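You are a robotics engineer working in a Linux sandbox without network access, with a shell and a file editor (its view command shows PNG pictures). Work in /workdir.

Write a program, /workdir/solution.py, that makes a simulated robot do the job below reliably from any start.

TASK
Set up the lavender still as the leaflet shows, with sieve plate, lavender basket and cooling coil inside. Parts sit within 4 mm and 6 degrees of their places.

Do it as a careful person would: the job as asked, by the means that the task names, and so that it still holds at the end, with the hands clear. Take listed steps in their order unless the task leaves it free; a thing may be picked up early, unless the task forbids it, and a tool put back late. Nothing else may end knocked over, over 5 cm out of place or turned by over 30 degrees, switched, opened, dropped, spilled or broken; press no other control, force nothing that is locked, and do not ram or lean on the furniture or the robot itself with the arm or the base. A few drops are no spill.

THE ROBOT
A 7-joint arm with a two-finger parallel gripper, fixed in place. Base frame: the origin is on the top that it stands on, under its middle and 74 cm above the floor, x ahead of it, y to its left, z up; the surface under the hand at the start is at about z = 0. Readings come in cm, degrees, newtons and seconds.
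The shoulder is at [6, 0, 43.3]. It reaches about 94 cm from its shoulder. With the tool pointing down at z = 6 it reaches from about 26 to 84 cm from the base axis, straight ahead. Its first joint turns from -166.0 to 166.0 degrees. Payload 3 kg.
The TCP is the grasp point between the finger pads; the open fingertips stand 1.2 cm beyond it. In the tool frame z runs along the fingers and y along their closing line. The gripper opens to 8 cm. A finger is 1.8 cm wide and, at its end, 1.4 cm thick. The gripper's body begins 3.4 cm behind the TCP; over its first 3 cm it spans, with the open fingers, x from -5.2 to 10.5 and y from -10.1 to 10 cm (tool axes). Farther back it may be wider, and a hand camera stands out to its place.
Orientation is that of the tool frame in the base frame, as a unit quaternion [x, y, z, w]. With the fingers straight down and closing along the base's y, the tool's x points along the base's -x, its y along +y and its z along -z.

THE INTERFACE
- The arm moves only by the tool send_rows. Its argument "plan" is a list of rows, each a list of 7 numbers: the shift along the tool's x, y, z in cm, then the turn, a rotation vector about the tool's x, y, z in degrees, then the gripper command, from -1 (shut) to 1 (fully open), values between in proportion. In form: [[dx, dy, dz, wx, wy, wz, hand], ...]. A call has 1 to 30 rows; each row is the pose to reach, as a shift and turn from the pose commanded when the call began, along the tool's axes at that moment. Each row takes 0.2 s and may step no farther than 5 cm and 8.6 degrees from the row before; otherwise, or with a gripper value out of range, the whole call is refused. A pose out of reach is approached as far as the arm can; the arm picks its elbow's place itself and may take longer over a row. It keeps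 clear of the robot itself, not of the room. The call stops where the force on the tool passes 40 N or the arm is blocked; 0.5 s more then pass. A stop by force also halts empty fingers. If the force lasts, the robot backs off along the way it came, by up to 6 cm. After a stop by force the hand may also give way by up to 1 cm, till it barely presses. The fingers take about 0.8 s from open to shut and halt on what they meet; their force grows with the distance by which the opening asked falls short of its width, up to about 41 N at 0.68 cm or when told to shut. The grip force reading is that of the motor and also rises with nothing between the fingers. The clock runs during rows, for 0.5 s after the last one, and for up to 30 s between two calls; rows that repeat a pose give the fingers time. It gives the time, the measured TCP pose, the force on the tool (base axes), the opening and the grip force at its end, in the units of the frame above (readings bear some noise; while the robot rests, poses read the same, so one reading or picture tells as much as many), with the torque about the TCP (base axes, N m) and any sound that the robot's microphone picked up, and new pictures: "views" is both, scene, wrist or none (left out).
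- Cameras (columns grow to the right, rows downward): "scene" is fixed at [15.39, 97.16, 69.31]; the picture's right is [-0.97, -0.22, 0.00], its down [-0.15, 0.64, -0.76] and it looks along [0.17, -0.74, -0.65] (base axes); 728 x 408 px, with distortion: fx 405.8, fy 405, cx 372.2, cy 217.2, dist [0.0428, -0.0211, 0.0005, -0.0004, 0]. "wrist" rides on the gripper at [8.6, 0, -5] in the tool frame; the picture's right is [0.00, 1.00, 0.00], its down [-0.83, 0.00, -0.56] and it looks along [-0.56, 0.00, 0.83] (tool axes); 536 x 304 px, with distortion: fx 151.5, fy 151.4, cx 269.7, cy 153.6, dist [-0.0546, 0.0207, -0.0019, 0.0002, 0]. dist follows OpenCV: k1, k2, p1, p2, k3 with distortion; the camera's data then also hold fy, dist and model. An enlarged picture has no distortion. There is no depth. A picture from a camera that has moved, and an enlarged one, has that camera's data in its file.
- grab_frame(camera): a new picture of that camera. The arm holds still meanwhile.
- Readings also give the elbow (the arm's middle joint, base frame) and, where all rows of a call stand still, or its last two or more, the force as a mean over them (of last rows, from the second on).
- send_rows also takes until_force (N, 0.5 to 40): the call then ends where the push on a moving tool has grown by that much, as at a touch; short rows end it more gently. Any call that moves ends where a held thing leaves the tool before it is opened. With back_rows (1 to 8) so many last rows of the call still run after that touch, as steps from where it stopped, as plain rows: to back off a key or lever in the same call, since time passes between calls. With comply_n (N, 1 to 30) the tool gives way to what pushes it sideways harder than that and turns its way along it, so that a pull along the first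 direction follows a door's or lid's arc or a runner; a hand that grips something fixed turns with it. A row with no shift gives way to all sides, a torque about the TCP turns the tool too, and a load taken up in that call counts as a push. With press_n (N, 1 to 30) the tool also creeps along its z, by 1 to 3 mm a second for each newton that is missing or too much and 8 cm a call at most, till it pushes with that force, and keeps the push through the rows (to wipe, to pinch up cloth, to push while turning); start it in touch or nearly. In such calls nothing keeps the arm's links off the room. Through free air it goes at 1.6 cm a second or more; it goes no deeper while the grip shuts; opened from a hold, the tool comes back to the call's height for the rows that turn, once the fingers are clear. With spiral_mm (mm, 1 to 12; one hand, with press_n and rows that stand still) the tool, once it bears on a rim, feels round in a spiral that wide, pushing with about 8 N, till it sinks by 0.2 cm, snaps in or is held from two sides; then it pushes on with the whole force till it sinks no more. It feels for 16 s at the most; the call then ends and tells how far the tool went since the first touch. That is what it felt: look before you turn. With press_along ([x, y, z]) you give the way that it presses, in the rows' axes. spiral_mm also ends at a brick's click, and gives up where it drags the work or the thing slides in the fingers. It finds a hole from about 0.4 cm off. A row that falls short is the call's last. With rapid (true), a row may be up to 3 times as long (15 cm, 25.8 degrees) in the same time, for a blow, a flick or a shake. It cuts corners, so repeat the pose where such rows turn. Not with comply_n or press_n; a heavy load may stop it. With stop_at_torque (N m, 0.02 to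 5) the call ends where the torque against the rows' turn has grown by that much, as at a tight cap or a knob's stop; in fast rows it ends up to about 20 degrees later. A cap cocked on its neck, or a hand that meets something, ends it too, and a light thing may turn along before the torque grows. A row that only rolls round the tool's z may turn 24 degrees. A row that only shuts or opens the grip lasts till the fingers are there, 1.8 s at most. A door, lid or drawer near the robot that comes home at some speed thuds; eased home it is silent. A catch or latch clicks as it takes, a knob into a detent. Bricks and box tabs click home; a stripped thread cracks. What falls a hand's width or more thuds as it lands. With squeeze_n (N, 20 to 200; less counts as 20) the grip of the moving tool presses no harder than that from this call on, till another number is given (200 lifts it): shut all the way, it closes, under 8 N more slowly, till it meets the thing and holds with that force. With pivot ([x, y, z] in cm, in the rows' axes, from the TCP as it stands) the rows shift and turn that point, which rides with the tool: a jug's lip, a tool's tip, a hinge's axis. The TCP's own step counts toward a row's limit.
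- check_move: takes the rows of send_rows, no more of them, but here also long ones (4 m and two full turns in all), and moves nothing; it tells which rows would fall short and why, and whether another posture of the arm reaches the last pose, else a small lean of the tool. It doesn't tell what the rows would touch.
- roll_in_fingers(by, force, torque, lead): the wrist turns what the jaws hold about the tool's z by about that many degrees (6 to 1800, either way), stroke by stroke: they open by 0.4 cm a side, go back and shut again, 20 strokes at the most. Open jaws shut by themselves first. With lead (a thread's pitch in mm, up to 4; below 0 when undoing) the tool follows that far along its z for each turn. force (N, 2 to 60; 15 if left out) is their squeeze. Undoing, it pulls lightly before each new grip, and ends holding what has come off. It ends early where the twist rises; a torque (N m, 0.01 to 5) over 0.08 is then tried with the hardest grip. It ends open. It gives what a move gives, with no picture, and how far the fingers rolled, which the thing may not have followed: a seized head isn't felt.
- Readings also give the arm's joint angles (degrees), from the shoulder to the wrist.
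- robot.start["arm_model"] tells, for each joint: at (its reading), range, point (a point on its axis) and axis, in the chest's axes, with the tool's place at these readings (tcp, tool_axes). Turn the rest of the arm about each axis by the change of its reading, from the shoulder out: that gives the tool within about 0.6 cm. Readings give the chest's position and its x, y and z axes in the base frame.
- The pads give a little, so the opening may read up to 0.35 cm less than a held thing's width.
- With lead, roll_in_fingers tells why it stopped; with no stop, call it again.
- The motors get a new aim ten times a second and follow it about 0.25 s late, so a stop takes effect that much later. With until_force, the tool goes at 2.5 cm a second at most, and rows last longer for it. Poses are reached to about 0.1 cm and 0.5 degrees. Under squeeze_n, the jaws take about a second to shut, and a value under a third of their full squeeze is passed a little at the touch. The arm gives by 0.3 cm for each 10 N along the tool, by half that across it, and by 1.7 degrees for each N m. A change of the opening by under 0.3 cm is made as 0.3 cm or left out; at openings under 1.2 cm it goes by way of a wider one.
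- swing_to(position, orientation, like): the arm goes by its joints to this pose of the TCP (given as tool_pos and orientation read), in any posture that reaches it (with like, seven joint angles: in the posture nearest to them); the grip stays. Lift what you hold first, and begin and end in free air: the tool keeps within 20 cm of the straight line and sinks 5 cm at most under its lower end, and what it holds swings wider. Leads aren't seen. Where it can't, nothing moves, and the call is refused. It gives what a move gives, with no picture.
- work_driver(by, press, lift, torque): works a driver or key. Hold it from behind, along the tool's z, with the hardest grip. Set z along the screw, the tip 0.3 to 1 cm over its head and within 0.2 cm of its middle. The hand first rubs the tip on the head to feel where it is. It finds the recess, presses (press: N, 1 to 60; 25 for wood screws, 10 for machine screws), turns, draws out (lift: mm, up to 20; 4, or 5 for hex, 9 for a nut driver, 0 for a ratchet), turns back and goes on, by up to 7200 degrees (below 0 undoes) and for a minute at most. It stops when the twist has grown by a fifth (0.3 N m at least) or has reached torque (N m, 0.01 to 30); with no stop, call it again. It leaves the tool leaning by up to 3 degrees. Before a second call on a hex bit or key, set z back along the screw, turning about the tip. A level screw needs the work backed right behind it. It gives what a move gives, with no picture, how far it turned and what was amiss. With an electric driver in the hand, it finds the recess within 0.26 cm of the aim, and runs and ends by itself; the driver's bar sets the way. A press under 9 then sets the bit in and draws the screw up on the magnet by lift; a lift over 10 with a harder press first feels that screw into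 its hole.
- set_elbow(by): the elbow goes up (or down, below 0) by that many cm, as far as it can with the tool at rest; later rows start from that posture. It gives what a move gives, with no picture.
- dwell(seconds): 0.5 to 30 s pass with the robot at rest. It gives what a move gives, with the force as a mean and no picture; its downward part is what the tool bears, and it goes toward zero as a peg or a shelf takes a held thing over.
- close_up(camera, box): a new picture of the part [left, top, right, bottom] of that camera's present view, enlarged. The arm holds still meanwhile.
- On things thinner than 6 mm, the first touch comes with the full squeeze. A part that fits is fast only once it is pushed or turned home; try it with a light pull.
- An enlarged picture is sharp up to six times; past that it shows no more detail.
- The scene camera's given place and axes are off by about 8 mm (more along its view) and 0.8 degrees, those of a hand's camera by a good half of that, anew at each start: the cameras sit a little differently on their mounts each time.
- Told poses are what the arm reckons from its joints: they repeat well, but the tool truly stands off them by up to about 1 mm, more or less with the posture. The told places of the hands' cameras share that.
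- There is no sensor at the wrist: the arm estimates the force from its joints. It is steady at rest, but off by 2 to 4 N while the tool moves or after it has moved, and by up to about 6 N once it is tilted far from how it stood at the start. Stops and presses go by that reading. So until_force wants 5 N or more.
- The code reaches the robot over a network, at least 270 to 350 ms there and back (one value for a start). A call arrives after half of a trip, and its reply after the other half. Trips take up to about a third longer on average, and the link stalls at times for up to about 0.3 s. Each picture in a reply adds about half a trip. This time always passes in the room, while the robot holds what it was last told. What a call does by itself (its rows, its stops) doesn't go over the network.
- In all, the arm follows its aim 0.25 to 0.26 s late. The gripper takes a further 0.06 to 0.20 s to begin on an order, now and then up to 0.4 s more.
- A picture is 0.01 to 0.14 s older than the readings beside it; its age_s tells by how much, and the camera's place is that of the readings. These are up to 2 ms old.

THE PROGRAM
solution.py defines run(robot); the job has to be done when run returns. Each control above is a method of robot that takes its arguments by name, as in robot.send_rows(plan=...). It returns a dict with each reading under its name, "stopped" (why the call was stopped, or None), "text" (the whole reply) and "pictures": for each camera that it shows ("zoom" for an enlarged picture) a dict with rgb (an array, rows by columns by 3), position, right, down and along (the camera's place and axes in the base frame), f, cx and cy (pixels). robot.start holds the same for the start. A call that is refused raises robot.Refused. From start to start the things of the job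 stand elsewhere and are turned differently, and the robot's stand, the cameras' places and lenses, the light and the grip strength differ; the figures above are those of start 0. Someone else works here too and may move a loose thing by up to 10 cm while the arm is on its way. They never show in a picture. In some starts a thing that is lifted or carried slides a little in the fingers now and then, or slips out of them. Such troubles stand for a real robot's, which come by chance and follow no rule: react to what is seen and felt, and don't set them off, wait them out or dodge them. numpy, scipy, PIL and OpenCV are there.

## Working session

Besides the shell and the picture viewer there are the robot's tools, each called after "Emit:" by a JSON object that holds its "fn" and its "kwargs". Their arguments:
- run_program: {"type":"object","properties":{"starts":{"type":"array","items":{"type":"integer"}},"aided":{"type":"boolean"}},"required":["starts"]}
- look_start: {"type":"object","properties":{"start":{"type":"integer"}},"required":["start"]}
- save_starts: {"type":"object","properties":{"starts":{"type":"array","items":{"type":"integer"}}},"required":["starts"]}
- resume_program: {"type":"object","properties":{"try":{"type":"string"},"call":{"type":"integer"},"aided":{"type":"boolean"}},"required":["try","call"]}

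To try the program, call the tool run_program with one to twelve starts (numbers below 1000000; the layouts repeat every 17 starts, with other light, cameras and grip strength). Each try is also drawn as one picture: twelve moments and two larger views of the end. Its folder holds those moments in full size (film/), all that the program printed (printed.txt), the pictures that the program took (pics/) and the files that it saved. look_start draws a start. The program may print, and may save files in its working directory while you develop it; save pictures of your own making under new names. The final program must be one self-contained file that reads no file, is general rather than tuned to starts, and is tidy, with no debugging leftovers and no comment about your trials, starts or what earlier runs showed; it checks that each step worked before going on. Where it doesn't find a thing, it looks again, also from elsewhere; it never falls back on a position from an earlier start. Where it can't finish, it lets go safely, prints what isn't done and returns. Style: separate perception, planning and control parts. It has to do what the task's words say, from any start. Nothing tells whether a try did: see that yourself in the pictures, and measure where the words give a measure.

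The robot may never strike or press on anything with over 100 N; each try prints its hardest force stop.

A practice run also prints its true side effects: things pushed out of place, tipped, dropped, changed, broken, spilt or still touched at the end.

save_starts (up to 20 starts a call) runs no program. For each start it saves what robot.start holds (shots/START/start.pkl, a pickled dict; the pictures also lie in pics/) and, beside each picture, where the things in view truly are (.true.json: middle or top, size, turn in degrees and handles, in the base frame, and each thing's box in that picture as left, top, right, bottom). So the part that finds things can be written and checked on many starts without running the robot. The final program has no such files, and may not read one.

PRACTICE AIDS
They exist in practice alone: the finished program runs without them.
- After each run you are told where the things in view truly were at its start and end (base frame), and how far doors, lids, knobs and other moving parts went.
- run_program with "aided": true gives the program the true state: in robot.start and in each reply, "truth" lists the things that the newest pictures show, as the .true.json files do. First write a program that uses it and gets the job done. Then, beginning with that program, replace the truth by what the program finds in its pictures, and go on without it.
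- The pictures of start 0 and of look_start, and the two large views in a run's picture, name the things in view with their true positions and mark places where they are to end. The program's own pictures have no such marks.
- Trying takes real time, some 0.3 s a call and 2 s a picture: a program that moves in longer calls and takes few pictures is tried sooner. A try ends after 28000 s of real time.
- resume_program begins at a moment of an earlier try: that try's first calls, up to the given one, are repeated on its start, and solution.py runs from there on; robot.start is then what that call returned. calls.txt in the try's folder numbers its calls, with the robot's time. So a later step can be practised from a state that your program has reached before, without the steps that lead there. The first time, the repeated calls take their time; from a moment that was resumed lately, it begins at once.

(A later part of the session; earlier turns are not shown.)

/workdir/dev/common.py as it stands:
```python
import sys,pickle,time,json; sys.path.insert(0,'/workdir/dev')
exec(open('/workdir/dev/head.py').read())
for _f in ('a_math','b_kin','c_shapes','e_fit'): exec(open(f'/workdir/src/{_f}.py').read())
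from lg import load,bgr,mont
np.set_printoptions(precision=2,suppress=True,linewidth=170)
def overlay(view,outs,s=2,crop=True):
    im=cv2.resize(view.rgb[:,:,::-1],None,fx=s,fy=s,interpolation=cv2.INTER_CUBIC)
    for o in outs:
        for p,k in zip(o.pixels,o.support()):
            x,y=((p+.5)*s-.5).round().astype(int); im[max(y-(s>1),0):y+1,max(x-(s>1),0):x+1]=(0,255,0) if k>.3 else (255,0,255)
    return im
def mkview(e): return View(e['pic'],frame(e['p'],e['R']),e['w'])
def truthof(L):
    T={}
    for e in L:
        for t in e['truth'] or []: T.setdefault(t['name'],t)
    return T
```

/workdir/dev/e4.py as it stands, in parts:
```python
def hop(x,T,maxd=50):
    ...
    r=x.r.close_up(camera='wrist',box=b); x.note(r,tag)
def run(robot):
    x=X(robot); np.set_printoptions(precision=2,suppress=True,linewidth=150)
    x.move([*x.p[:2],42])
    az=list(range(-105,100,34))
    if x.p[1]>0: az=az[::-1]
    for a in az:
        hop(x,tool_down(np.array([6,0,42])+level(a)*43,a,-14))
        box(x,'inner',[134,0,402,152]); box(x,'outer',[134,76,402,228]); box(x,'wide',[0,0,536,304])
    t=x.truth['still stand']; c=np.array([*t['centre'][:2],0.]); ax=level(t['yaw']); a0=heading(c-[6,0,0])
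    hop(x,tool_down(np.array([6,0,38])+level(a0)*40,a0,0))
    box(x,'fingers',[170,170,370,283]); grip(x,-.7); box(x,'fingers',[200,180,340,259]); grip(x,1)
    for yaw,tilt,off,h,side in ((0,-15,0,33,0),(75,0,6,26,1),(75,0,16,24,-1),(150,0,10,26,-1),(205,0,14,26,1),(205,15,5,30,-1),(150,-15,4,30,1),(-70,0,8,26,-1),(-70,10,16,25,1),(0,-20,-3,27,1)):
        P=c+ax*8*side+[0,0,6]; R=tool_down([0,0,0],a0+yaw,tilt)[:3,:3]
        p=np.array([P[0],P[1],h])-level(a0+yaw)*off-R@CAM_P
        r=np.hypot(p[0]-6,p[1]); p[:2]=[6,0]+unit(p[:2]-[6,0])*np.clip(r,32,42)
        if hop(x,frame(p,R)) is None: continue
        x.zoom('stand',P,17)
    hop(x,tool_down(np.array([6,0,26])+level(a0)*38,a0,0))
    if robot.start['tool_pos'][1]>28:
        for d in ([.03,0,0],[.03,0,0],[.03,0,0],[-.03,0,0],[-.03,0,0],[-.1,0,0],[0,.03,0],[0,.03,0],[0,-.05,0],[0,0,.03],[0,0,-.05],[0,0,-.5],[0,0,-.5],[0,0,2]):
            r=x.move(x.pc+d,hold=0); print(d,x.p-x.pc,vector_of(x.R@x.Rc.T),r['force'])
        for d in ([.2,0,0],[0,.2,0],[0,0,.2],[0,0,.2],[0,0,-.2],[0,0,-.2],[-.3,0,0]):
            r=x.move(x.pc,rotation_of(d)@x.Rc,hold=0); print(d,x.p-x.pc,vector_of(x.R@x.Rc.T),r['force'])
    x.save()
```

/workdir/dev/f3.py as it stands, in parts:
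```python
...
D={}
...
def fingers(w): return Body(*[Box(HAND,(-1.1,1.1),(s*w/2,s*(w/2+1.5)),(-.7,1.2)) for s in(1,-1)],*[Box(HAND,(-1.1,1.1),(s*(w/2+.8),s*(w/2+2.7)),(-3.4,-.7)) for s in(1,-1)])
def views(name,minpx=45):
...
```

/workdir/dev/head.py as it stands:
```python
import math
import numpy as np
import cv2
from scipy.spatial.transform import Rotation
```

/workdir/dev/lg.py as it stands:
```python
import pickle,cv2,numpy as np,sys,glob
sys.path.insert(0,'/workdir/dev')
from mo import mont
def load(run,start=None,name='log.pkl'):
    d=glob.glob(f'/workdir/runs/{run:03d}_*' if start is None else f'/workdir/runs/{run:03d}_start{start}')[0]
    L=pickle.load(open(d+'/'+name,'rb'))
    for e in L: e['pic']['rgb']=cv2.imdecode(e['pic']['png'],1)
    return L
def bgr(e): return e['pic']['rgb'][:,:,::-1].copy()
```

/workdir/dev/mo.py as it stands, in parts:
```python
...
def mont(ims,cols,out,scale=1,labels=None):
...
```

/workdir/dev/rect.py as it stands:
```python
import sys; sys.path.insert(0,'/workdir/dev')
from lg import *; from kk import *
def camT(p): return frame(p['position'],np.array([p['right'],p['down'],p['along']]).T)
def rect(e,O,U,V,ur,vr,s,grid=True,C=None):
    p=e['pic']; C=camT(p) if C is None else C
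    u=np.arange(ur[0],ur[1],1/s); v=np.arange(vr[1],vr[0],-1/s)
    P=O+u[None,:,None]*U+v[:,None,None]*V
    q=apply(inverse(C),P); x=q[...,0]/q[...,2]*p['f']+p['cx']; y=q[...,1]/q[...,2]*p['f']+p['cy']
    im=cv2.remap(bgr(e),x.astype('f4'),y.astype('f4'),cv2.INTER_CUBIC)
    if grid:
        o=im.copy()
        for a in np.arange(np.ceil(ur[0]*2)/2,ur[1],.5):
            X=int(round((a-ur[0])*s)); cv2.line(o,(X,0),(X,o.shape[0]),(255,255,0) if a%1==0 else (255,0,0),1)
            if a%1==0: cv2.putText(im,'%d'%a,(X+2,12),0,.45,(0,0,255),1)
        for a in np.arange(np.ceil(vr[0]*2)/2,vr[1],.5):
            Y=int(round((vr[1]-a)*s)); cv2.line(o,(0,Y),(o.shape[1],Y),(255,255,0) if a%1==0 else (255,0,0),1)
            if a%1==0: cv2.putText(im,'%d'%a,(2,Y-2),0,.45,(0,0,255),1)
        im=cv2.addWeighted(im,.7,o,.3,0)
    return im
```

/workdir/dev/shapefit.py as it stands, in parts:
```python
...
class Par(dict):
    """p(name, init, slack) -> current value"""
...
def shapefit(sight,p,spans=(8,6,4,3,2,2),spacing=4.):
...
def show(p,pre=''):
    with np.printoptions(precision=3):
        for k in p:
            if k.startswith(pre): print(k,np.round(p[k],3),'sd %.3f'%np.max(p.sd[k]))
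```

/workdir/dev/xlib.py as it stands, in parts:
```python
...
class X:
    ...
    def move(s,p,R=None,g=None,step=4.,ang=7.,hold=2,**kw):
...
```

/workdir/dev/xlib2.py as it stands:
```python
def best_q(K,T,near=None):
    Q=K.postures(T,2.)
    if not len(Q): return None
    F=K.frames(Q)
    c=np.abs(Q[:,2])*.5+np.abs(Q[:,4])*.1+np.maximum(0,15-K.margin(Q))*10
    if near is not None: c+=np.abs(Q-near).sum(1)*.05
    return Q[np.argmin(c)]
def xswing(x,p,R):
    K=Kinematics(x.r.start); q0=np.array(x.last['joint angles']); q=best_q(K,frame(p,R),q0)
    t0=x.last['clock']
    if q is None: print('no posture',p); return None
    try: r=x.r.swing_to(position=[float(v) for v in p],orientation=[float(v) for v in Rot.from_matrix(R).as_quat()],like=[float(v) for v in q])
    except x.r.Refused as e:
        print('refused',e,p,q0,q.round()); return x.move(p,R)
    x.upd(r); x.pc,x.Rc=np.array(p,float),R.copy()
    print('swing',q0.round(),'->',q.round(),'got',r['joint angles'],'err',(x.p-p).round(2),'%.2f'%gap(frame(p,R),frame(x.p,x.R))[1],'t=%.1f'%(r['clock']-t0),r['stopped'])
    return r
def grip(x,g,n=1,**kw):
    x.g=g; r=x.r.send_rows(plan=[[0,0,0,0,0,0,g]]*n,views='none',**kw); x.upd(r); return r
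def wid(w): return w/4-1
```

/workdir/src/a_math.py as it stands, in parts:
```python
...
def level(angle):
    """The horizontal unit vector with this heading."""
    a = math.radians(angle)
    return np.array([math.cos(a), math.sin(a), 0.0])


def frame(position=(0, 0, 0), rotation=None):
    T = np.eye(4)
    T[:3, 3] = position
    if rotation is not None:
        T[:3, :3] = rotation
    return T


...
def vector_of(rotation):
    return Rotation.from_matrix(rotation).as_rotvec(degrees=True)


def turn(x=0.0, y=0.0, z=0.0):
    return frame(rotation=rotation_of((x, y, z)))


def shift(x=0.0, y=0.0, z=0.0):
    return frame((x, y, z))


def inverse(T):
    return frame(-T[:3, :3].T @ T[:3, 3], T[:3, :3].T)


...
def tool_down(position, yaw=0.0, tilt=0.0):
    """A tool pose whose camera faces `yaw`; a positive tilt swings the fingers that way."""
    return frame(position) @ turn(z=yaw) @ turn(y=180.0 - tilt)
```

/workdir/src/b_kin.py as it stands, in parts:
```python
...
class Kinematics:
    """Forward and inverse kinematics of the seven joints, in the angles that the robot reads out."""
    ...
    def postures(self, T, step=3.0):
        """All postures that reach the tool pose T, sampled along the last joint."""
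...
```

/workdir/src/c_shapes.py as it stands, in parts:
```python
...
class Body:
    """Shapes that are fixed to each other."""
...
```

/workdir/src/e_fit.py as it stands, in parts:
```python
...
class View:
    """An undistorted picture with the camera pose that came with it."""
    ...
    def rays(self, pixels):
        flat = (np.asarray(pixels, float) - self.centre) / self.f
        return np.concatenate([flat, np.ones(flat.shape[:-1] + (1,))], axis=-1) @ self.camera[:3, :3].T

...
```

View /workdir/v/a.png

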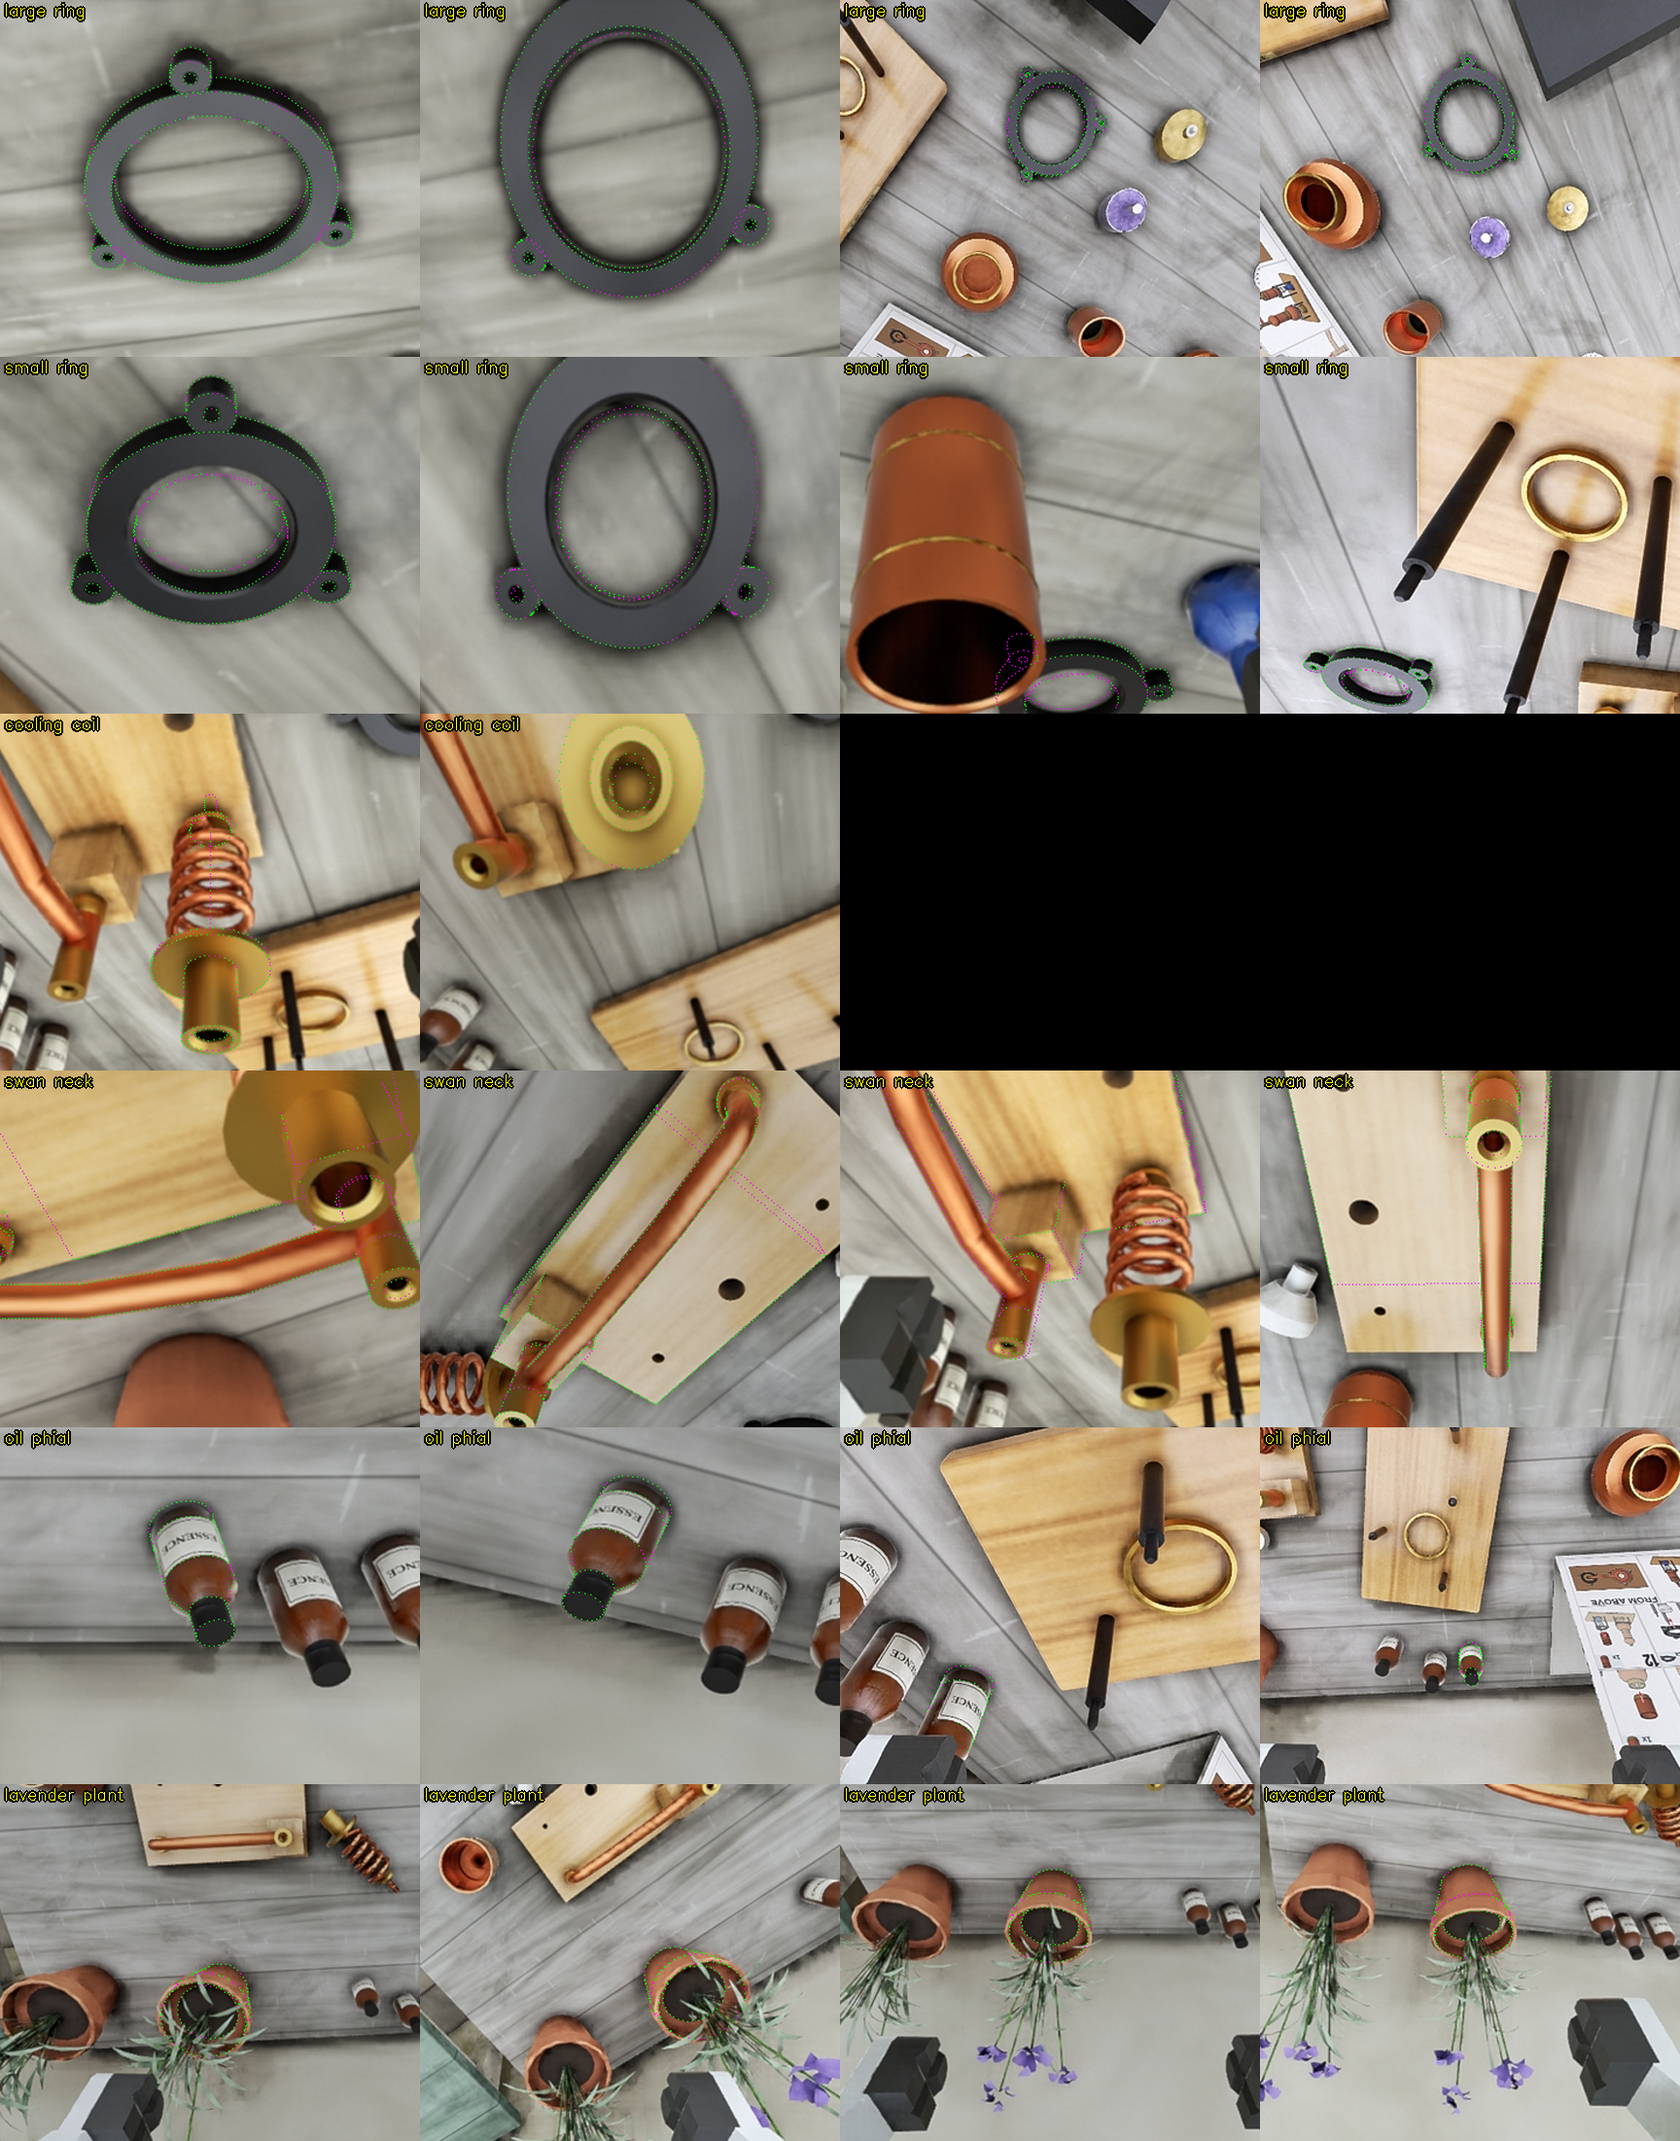

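```bash
cd /workdir && cat > dev/f4.py <<'E'
import sys; sys.argv=sys.argv[:1]; __name__='x'
exec(open('/workdir/dev/f3.py').read())
st=pickle.load(open('shots/0/start.pkl','rb')); v=View(st['pictures']['scene'])
def hit(v,px,z): r=v.rays(px); return v.camera[:3,3]+r*(z-v.camera[2,3])/r[2]
for px in((453,208),(613,233),(462,150),(594,217)): print(hit(v,np.array(px,float),10))
r=v.rays(np.array([672.,5])); print([ (v.camera[:3,3]+r*t).round(1) for t in (50,55,60,65,70)])
VV=[(k,v) for k,(T,V) in D.items() for v in V]
def plate(p): return Body(Box(IRON,(p('x0',-15,1),p('x1',15,1)),(p('y0',-15,1),p('y1',15,1)),(p('z0',7.5,1),p('z1',10,.5))))
def sight(p): return [(v,v.camera,plate(p),np.eye(4),((fingers(v.opening),v.tool),)) for k,v in VV if k[0]==7]
p=Par(); O=shapefit(sight,p,(25,20,14,10,6,4,3)); show(p)
ims=[overlay(o.view,[o],1) for o in sorted(O,key=lambda o:-len(o.points))[:3]]
def leaf(p):
    a=p('lean',33,3); L=p('len',31,1); A=shift(0,p('y0',-9.6,.5),p('z0',0,.2))@turn(x=-a)
    return Body(Box(WHITE,(-p('w',21,.3),p('w')),(0,.2),(0,L),at=A))
VV=views('leaflet')
def sight(p):
    out=[]
    for k,t,v in VV:
        d=p(f'_pose{k}',np.zeros(3),[.2,.2,1]); out.append((v,v.camera,leaf(p),frame([t['centre'][0]+d[0],t['centre'][1]+d[1],0])@turn(z=t['yaw']+d[2]),((fingers(v.opening),v.tool),)))
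    return out
p=Par(); O=shapefit(sight,p,(25,20,14,10,6,4,3)); show(p)
ims+=[overlay(o.view,[o],1) for o in sorted(O,key=lambda o:-len(o.points))[:3]]
mont(ims,3,'v/a.png',1.2)
E
python3 dev/f4.py
```

```text
[13.41 23.   10.  ]
[-20.58  23.8   10.  ]
[12.94 -2.94 10.  ]
[-17.56  19.12  10.  ]
[array([-8.3, 35.4, 56.4]), array([-10.7,  29.2,  55.1]), array([-13. ,  23. ,  53.8]), array([-15.4,  16.8,  52.5]), array([-17.8,  10.6,  51.2])]
x0 -14.471 sd 0.110
x1 14.811 sd 0.090
y0 -14.318 sd 0.039
y1 14.645 sd 0.119
z0 7.084 sd 0.089
z1 9.253 sd 0.083
_pose(7, 4) [0.104 0.024 0.328] sd 0.168
lean 29.42 sd 0.397
len 30.283 sd 0.126
y0 -9.605 sd 0.145
z0 0.286 sd 0.146
w 21.128 sd 0.062
_pose(7, 8) [-0.03   0.12  -0.325] sd 0.169
```

View /workdir/v/a.png

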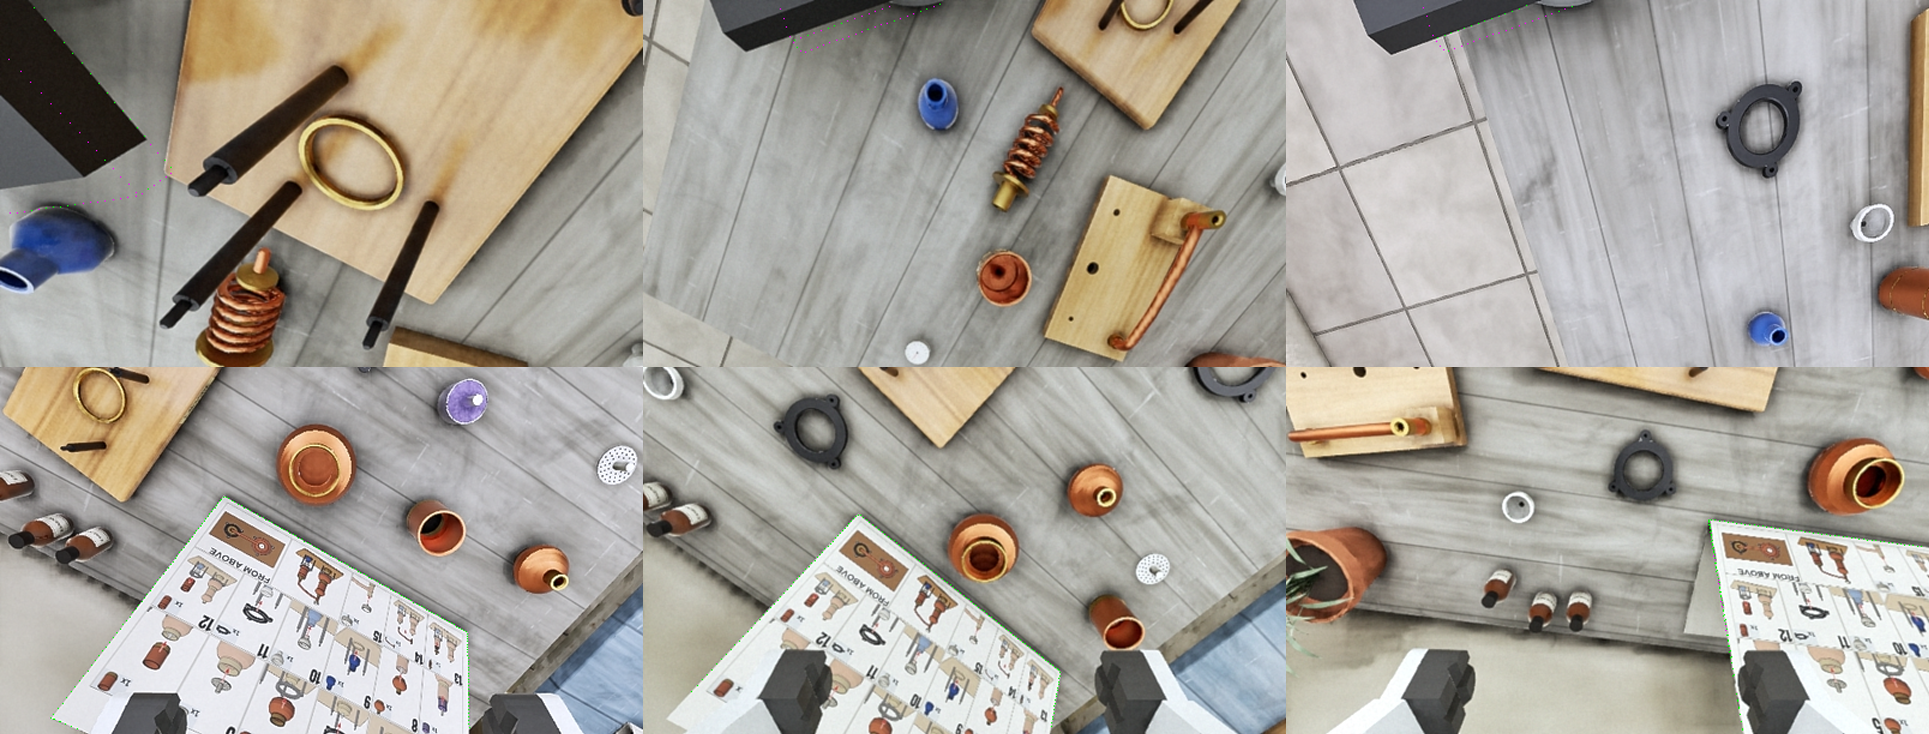

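```bash
cd /workdir && cat > dev/t.py <<'E'
exec(open('/workdir/dev/common.py').read())
from rect import rect
ims=[]
for s in (0,2,5,8,10,13):
    p=pickle.load(open(f'shots/{s}/start.pkl','rb'))['pictures']['scene']; print(s,p['position'])
    K=np.array([[p['f'],0,p['cx']],[0,p['f'],p['cy']],[0,0,1]]); p=dict(p); p['rgb']=cv2.undistort(p['rgb'],K,np.array(p['dist']))
    im=rect({'pic':p},np.array([0,0,10.]),np.array([1.,0,0]),np.array([0,1.,0]),(-30,25),(-28,28),10,grid=False)
    for a in range(-30,30,5):
        cv2.line(im,((a+30)*10,0),((a+30)*10,560),(0,255,255) if a==0 else (255,128,0),1); cv2.line(im,(0,(28-a)*10),(550,(28-a)*10),(0,255,255) if a==0 else (255,128,0),1)
    ims.append(im)
mont(ims,3,'v/a.png',1)
E
python3 dev/t.py
```

```text
0 [15.39 97.16 69.31]
2 [ -0.59  34.91 115.87]
5 [77.77 71.9  72.11]
8 [70.96 63.73 82.36]
10 [-6.34 89.88 68.8 ]
13 [ 28.9   24.15 114.94]
```

View /workdir/v/a.png

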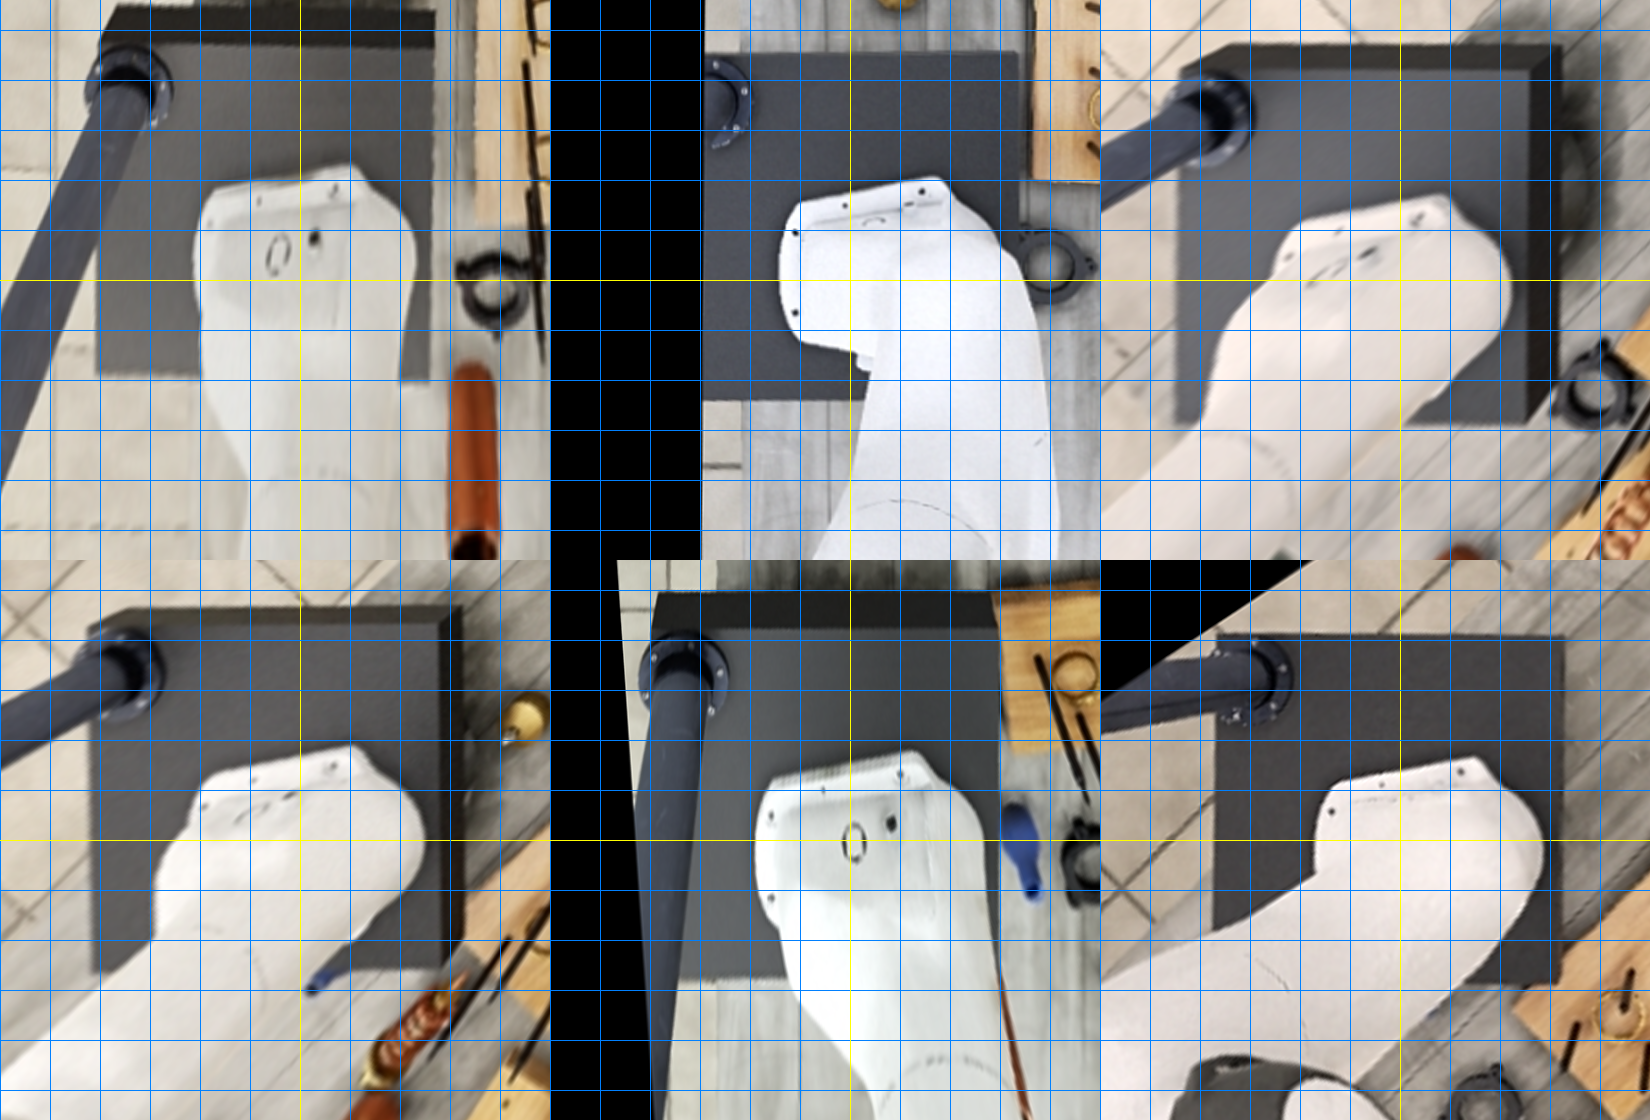

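```bash
cd /workdir && sed -i "s/p('x0',-15,1),p('x1',15,1)),(p('y0',-15,1),p('y1',15,1)),(p('z0',7.5,1),p('z1',10,.5))/p('x0',-19.5,1),p('x1',14.8,1)),(p('y0',-12.3,1),p('y1',22,1)),(p('z0',7,1),p('z1',10,.5))/" dev/f4.py && python3 dev/f4.py | sed -n 6,11p; python3 - <<'E'
exec(open('/workdir/dev/common.py').read())
mont([bgr(e)[:200] for e in load(7,8) if e['tag']=='wide'][1:7],3,'/workdir/v/b.png',1.1)
a=cv2.imread('/workdir/v/a.png')[:367]; b=cv2.imread('/workdir/v/b.png'); w=min(a.shape[1],b.shape[1]); cv2.imwrite('/workdir/v/a.png',np.vstack([a[:,:w],b[:,:w]]))
E
```

```text
x0 -20.963 sd 0.081
x1 14.749 sd 0.035
y0 -13.179 sd 0.036
y1 21.593 sd 0.021
z0 7.049 sd 0.049
z1 7.06 sd 0.050
```

View /workdir/v/a.png

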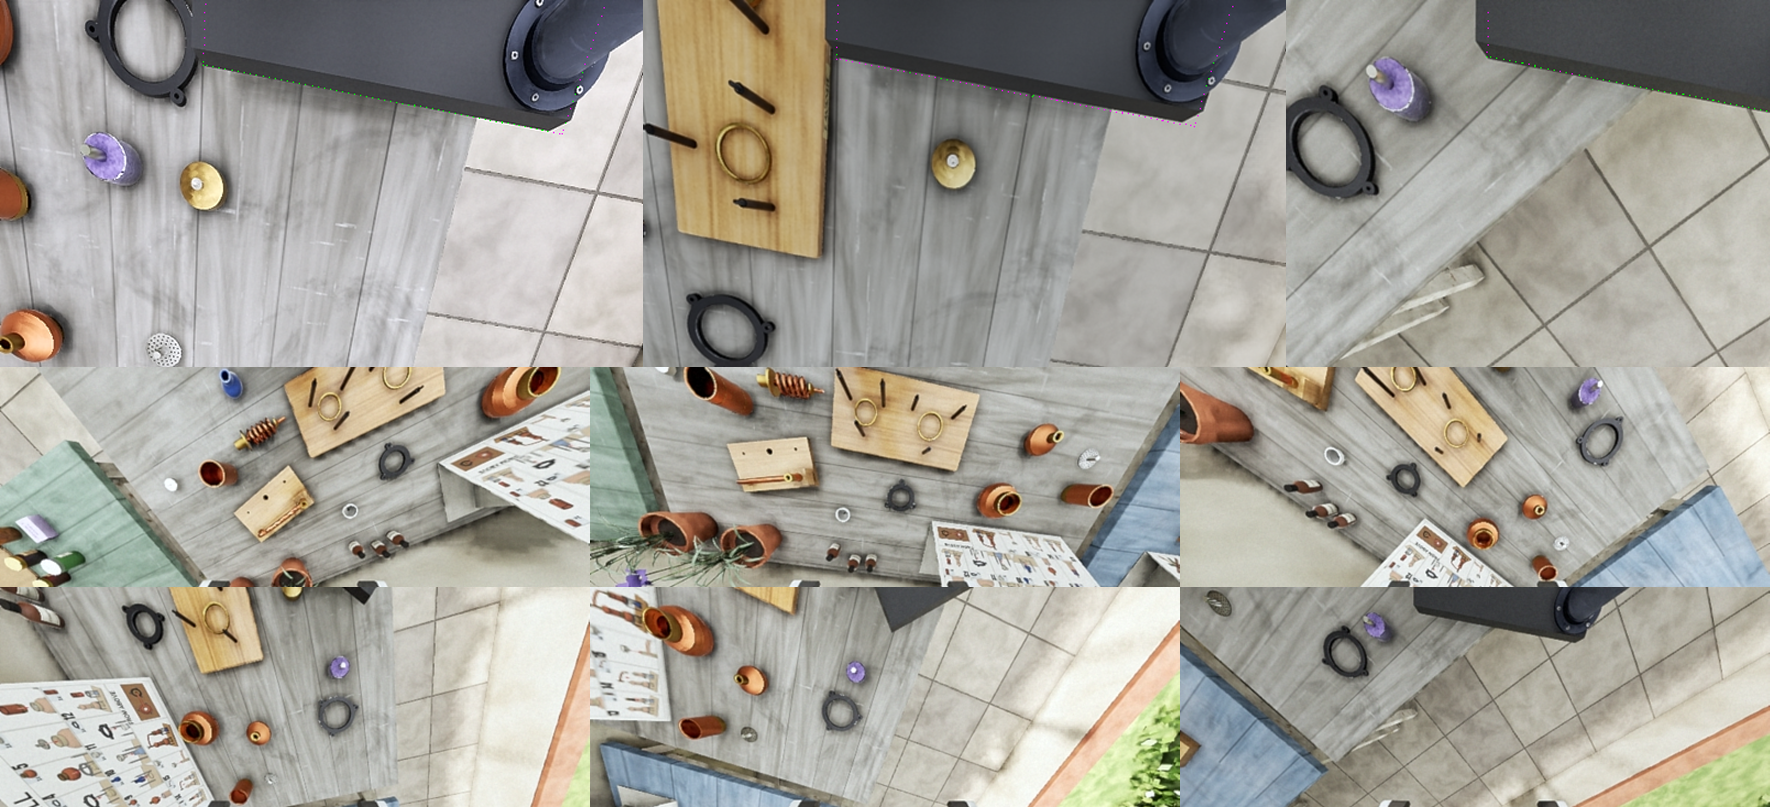

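```bash
cd /workdir && python3 - <<'E'
import pickle
st=pickle.load(open('shots/0/start.pkl','rb')); print(st['arm_model']['range']); print([k for k in st])
E
grep -A1 -E "^(cooling|short|onion|tall|large|small|funnel|thermo|lavender|sieve)" runs/006_start10/printed.txt | cut -c1-70 | grep -v "^--"; grep -n "stopped\|left\|slip" runs/006_start10/printed.txt | cut -c1-220 | head
```

```text
[[-164.0, 164.0], [-99.0, 99.0], [-164.0, 164.0], [6.0, 174.0], [-164.0, 164.0], [-33.0, 179.0], [-209.0, 119.0]]
['stopped', 'text', 'clock', 'tool_pos', 'orientation', 'force', 'wrist_torque', 'gripper_width', 'grip_force', 'joint angles', 'elbow', 'chest position', 'chest axes', 'pictures', 'arm_model']
sieve plate 0.0 25.2 [1.0, -1.2, -0.4] stops so far: 1, the hardest at
STOP None [11.13 29.88  5.53] [11.1 29.9  3.9] clock: 93.3
short column 5.62 24.2 [0.0, -1.0, 1.7] stops so far: 1, the hardest a
  held 5.62 [1.74, -0.29, -1.94] [0.14, 0.18, -0.08]
lavender basket 1.18 25.5 [1.3, 0.3, 0.6] stops so far: 1, the hardest
  held 1.18 [0.71, 0.69, -0.72] [0.01, 0.17, -0.17]
onion dome 2.07 24.7 [1.0, -0.7, 1.1] stops so far: 1, the hardest at 
  held 2.07 [1.99, 1.47, -0.92] [-0.03, 0.14, 0.0]
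large ring 1.18 24.3 [0.5, 0.0, 1.5] stops so far: 1, the hardest at 4
  held 1.18 [1.01, -0.89, -2.82] [0.15, 0.38, 0.06]
small ring 1.41 24.1 [0.2, -1.4, 1.9] stops so far: 1, the hardest at 
  held 1.37 [0.22, -0.76, -2.78] [0.04, 0.18, -0.18]
funnel 3.92 27.4 [0.1, 0.3, 0.9] stops so far: 1, the hardest at 48 N
  held 3.92 [-0.08, -0.22, -0.53] [0.03, 0.13, -0.11]
tall cooler 5.77 24.3 [1.2, 0.9, 0.3] stops so far: 1, the hardest at 
  held 5.77 [0.63, -1.26, -2.45] [0.28, 0.35, 0.22]
cooling coil 2.11 24.7 [0.5, -0.1, 2.2] stops so far: 1, the hardest a
  held 2.11 [0.19, -1.28, -2.22] [0.39, 0.15, 0.01]
thermometer 3.33 24.8 [-0.3, -1.2, 0.6] stops so far: 1, the hardest a
  held 3.33 [0.65, -0.9, -1.83] [0.14, 0.15, 0.1]
2:STOP stopped in row 2: the force on the tool changed by as much as was asked; the commanded pose now lies on the row's line, as far along as the tool got [42.22 58.6   4.02] [42.2 58.5  1.7] clock: 8.2
14:stopped in row 2: the force on the tool changed by as much as was asked; the commanded pose now lies on the row's line, as far along as the tool got
20:STOP stopped in row 4: the force on the tool passed its limit at 48 N (the readings are from after the stop); the commanded pose is now the measured one [42.38 58.87  4.23] [42.2  58.5   1.72] clock: 35.5
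33:stopped in row 4: the force on the tool passed its limit at 48 N (the readings are from after the stop); the commanded pose is now the measured one
139:swing [ 72.   7.  -2. 124.   0.  49.  -0.] -> [ 69.  -7.   1. 135.  45.  41. -87.] got [71.5, -2.0, 1.2, 134.2, 11.7, 34.3, -33.2] err [ 1.38  0.36 -4.51] 33.32 t=3.9 the held thing left the tool; the commanded pose 
283:STOP stopped in row 5: the force on the tool passed its limit at 115 N (the readings are from after the stop); the commanded pose is now the measured one [ 48.93 -21.2   19.4 ] [ 48.9 -21.2  10.6] clock: 492.1
296:stopped in row 5: the force on the tool passed its limit at 115 N (the readings are from after the stop); the commanded pose is now the measured one
297:STOP stopped in row 2: the force on the tool changed by as much as was asked; the commanded pose now lies on the row's line, as far along as the tool got [ 49.04 -21.25  19.34] [ 48.9 -21.2   7.6] clock: 493.4
310:stopped in row 2: the force on the tool changed by as much as was asked; the commanded pose now lies on the row's line, as far along as the tool got
312:STOP stopped in row 5: the force on the tool passed its limit at 50 N (the readings are from after the stop); the commanded pose is now the measured one [ 49.43 -21.4   18.3 ] [ 48.9 -21.2   9.6] clock: 497.3
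```

```bash
cd /workdir && sed -n '36,75p' runs/006_start10/printed.txt | cut -c1-260; sed -n '135,141p' runs/006_start10/printed.txt | cut -c1-330
```

```text
  held 5.81 [2.17, -0.04, -3.65] [0.17, 0.25, -0.08]
swing [ 55.   1. -11. 132.   0.  47.  44.] -> [ 69.  -7.   1. 135.  45.  41. -87.] got [72.7, -7.6, -2.7, 135.1, 44.3, 40.1, -86.3] err [ 0.02 -0.01  0.02] 0.30 t=6.0 None
swing [ 73.  -8.  -3. 135.  44.  40. -86.] -> [ 110.   -4.  -51.  141.  100.   64. -139.] got [105.9, -3.7, -46.9, 140.7, 100.0, 64.6, -138.9] err [-0.01  0.    0.  ] 0.18 t=3.1 None
refused it found no way there; nothing moved [np.float64(43.2), np.float64(35.6), 34] [ 105.9   -3.7  -46.9  140.7  100.    64.6 -138.9] [ 76.   1. -32. 132.   1.  47.  43.]
swing [ 60.   3. -16. 133.   1.  44.  43.] -> [147. -85. -69. 163. -69.  91.  51.] got [145.2, -81.1, -68.4, 163.7, -67.1, 87.4, 49.6] err [-0.02  0.   -0.04] 0.26 t=3.4 None
STOP None [11.11 29.87  5.51] [11.1 29.9  4.9] clock: 89.2
tool_pos: [11.11, 29.87, 5.51]
orientation: [-0.645, 0.764, 0.0, 0.001]
force: [0.9, -1.1, -0.3]
wrist_torque: [0.17, 0.24, 0.06]
gripper_width: 3.81
grip_force: 0.1
joint angles: [72.8, 33.7, 12.7, 161.9, 25.6, -16.6, -21.6]
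elbow: [11.4, 23.69, 65.1]
out of reach, approached as far as the arm can: row 7 (row 7: the arm would meet the robot's body; short by 0.6 cm and 0.0 degrees)
joints allow a turn about the tool's z of: [40.0, -50.0]
chest position: [0.0, -0.01, 43.3]
chest axes: [[1.0, 0.0, 0.0], [0.0, 1.0, 0.0], [0.0, 0.0, 1.0]]
stops so far: 1, the hardest at 48 N
STOP None [11.13 29.88  5.54] [11.1 29.9  1.9] clock: 90.2
tool_pos: [11.13, 29.88, 5.54]
orientation: [-0.645, 0.764, 0.0, 0.002]
force: [1.0, -1.1, -0.4]
wrist_torque: [0.17, 0.25, 0.06]
gripper_width: 3.81
grip_force: 0.0
joint angles: [72.7, 33.6, 12.6, 162.0, 25.4, -16.7, -21.5]
elbow: [11.51, 23.7, 65.2]
out of reach, approached as far as the arm can: row 1 (row 1: the arm would meet the robot's body; short by 0.9 cm and 0.0 degrees)
joints allow a turn about the tool's z of: [40.0, -50.0]
chest position: [0.0, -0.01, 43.3]
chest axes: [[1.0, 0.0, 0.0], [0.0, 1.0, 0.0], [0.0, 0.0, 1.0]]
stops so far: 1, the hardest at 48 N
sieve plate 0.0 25.2 [1.0, -1.2, -0.4] stops so far: 1, the hardest at 48 N
STOP None [11.13 29.88  5.53] [11.1 29.9  3.9] clock: 93.3
tool_pos: [11.13, 29.88, 5.53]
orientation: [-0.645, 0.764, 0.0, 0.002]
force: [1.0, -1.2, -0.4]
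wrist_torque: [0.17, 0.25, 0.07]
gripper_width: 0.0
refused it found no way there; nothing moved [np.float64(39.7), np.float64(49.0), 34] [ 102.5   -3.3  -43.7  140.7  100.6   65.  -139.3] [ 58.  14.  -2. 115.   1.  52.  55.]
swing [ 99.  22. -46. 115.  20.  51.  42.] -> [ 77.   9.  -7. 125.   1.  46.  -1.] got [75.7, 9.1, -4.6, 124.6, 0.8, 46.2, -0.5] err [-0.03  0.03 -0.01] 0.11 t=2.2 None
lavender basket 1.18 25.5 [1.3, 0.3, 0.6] stops so far: 1, the hardest at 48 N
  held 1.18 [0.71, 0.69, -0.72] [0.01, 0.17, -0.17]
swing [ 72.   7.  -2. 124.   0.  49.  -0.] -> [ 69.  -7.   1. 135.  45.  41. -87.] got [71.5, -2.0, 1.2, 134.2, 11.7, 34.3, -33.2] err [ 1.38  0.36 -4.51] 33.32 t=3.9 the held thing left the tool; the commanded pose is now the measured one
swing [ 72.  -2.   1. 134.  12.  34. -33.] -> [ 110.   -4.  -51.  141.  100.   64. -139.] got [100.6, -3.4, -41.7, 140.7, 100.5, 64.9, -139.1] err [0.03 0.01 0.03] 0.12 t=4.0 None
swing [ 101.   -3.  -42.  141.  100.   65. -139.] -> [ 79.   7.  -8. 124.   1.  49.  -1.] got [84.1, 7.5, -13.4, 123.7, 2.3, 49.0, -1.8] err [ 0.07  0.   -0.02] 0.16 t=4.8 None
```

```bash
cd /workdir && python3 - <<'E'
s=open('dev/e4.py').read(); s=s[:s.index('def box')]
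s+='''
def run(robot):
    x=X(robot); x.move([*x.p[:2],42]); rng=np.random.default_rng(0); out=[]; K=Kinematics(robot.start); t0=time.time()
    for az in(0,75,-75):
      for cy in (0,90,170,-70):
        if hop(x,tool_down(np.array([6,0,36])+level(az)*38,az+cy,0)) is None: continue
        cur=frame(x.pc,x.Rc)
        for k in range(22):
            d=rng.uniform(1.5,11)
            p={0:(15+d,rng.uniform(-16,24)),75:(rng.uniform(-3,17),22+d),-75:(rng.uniform(-3,17),-12.8-d)}[az]
            yaw=az+cy+rng.uniform(-45,45); tilt=-np.sign(math.cos(math.radians(yaw-az)))*rng.uniform(0,45)*(abs(math.cos(math.radians(yaw-az)))>.3)
            Ts=[tool_down([*p,z],yaw,tilt) for z in (14,12,10,9,8,7,6,5,4,3,2)]
            if not len(K.postures(Ts[0])): continue
            rows=[[*map(float,(inverse(cur)@T)[:3,3]),*map(float,vector_of((inverse(cur)@T)[:3,:3])),-.2] for T in Ts]
            try: r=robot.check_move(plan=rows)['text']
            except robot.Refused as e: r='REFUSED '+str(e)
            out.append((p,yaw,tilt,r))
    print(len(out),time.time()-t0); pickle.dump(out,open('keep.pkl','wb'))
'''
open('dev/e6.py','w').write(s)
E
cat dev/head.py src/a_math.py src/b_kin.py dev/xlib.py dev/xlib2.py dev/e6.py > solution.py
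```

```text
(no output)
```

Emit:
{"fn": "run_program", "kwargs": {"starts": [8]}}

```text
start 8: the program ran to its end; ended at 144 s after 286 calls; force stops 0; side effects: none; picture: runs/010_start8/film.png
truly, at the start (base frame, cm): still stand middle [27.0, -11.0, 6.7], turned -137.0 degrees; spirit burner middle [17.3, 5.6, 2.3], turned 60.0 degrees; large ring middle [35.0, 31.9, 0.5], turned 53.0 degrees; boiler middle [59.1, -0.7, 3.9], turned -139.0 degrees; sieve plate middle [64.6, 25.1, 1.2], turned -175.0 degrees; short column middle [71.2, 18.5, 3.8], turned -105.0 degrees; lavender basket middle [25.8, 24.5, 3.6], turned -108.0 degrees; onion dome middle [51.6, 14.5, 3.5], turned 27.0 degrees; blue flask middle [-2.8, -20.3, 2.6], turned -140.0 degrees; funnel middle [35.7, -38.2, 1.8], turned 84.0 degrees; small ring middle [42.9, -21.8, 0.5], turned -69.0 degrees; tall cooler middle [-0.4, -40.1, 5.0], turned 13.0 degrees; cooling coil middle [6.1, -27.5, 2.3], turned -44.0 degrees; swan neck middle [17.4, -46.4, 5.7], turned -123.0 degrees; thermometer middle [-13.9, -47.6, 1.4], turned 20.0 degrees; oil phial middle [52.7, -41.4, 4.0], turned -129.0 degrees
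truly, at the end (base frame, cm): still stand middle [27.0, -11.0, 6.7], turned -137.0 degrees; spirit burner middle [17.3, 5.6, 2.3], turned 60.0 degrees; large ring middle [35.0, 31.9, 0.5], turned 53.0 degrees; boiler middle [59.1, -0.7, 3.9], turned -139.0 degrees; sieve plate middle [64.6, 25.1, 1.2], turned -175.0 degrees; short column middle [71.2, 18.5, 3.8], turned -105.0 degrees; lavender basket middle [25.8, 24.5, 3.6], turned -108.0 degrees; onion dome middle [51.6, 14.5, 3.5], turned 27.0 degrees; blue flask middle [-2.8, -20.3, 2.6], turned -140.0 degrees; funnel middle [35.7, -38.2, 1.8], turned 84.0 degrees; small ring middle [42.9, -21.8, 0.5], turned -69.0 degrees; tall cooler middle [-0.4, -40.1, 5.0], turned 13.0 degrees; cooling coil middle [6.1, -27.5, 2.3], turned -44.0 degrees; swan neck middle [17.4, -46.4, 5.7], turned -123.0 degrees; thermometer middle [-13.9, -47.6, 1.4], turned 20.0 degrees; parts board middle [14.5, -44.5, 2.9], turned -123.0 degrees
264 108.51246953010559
```

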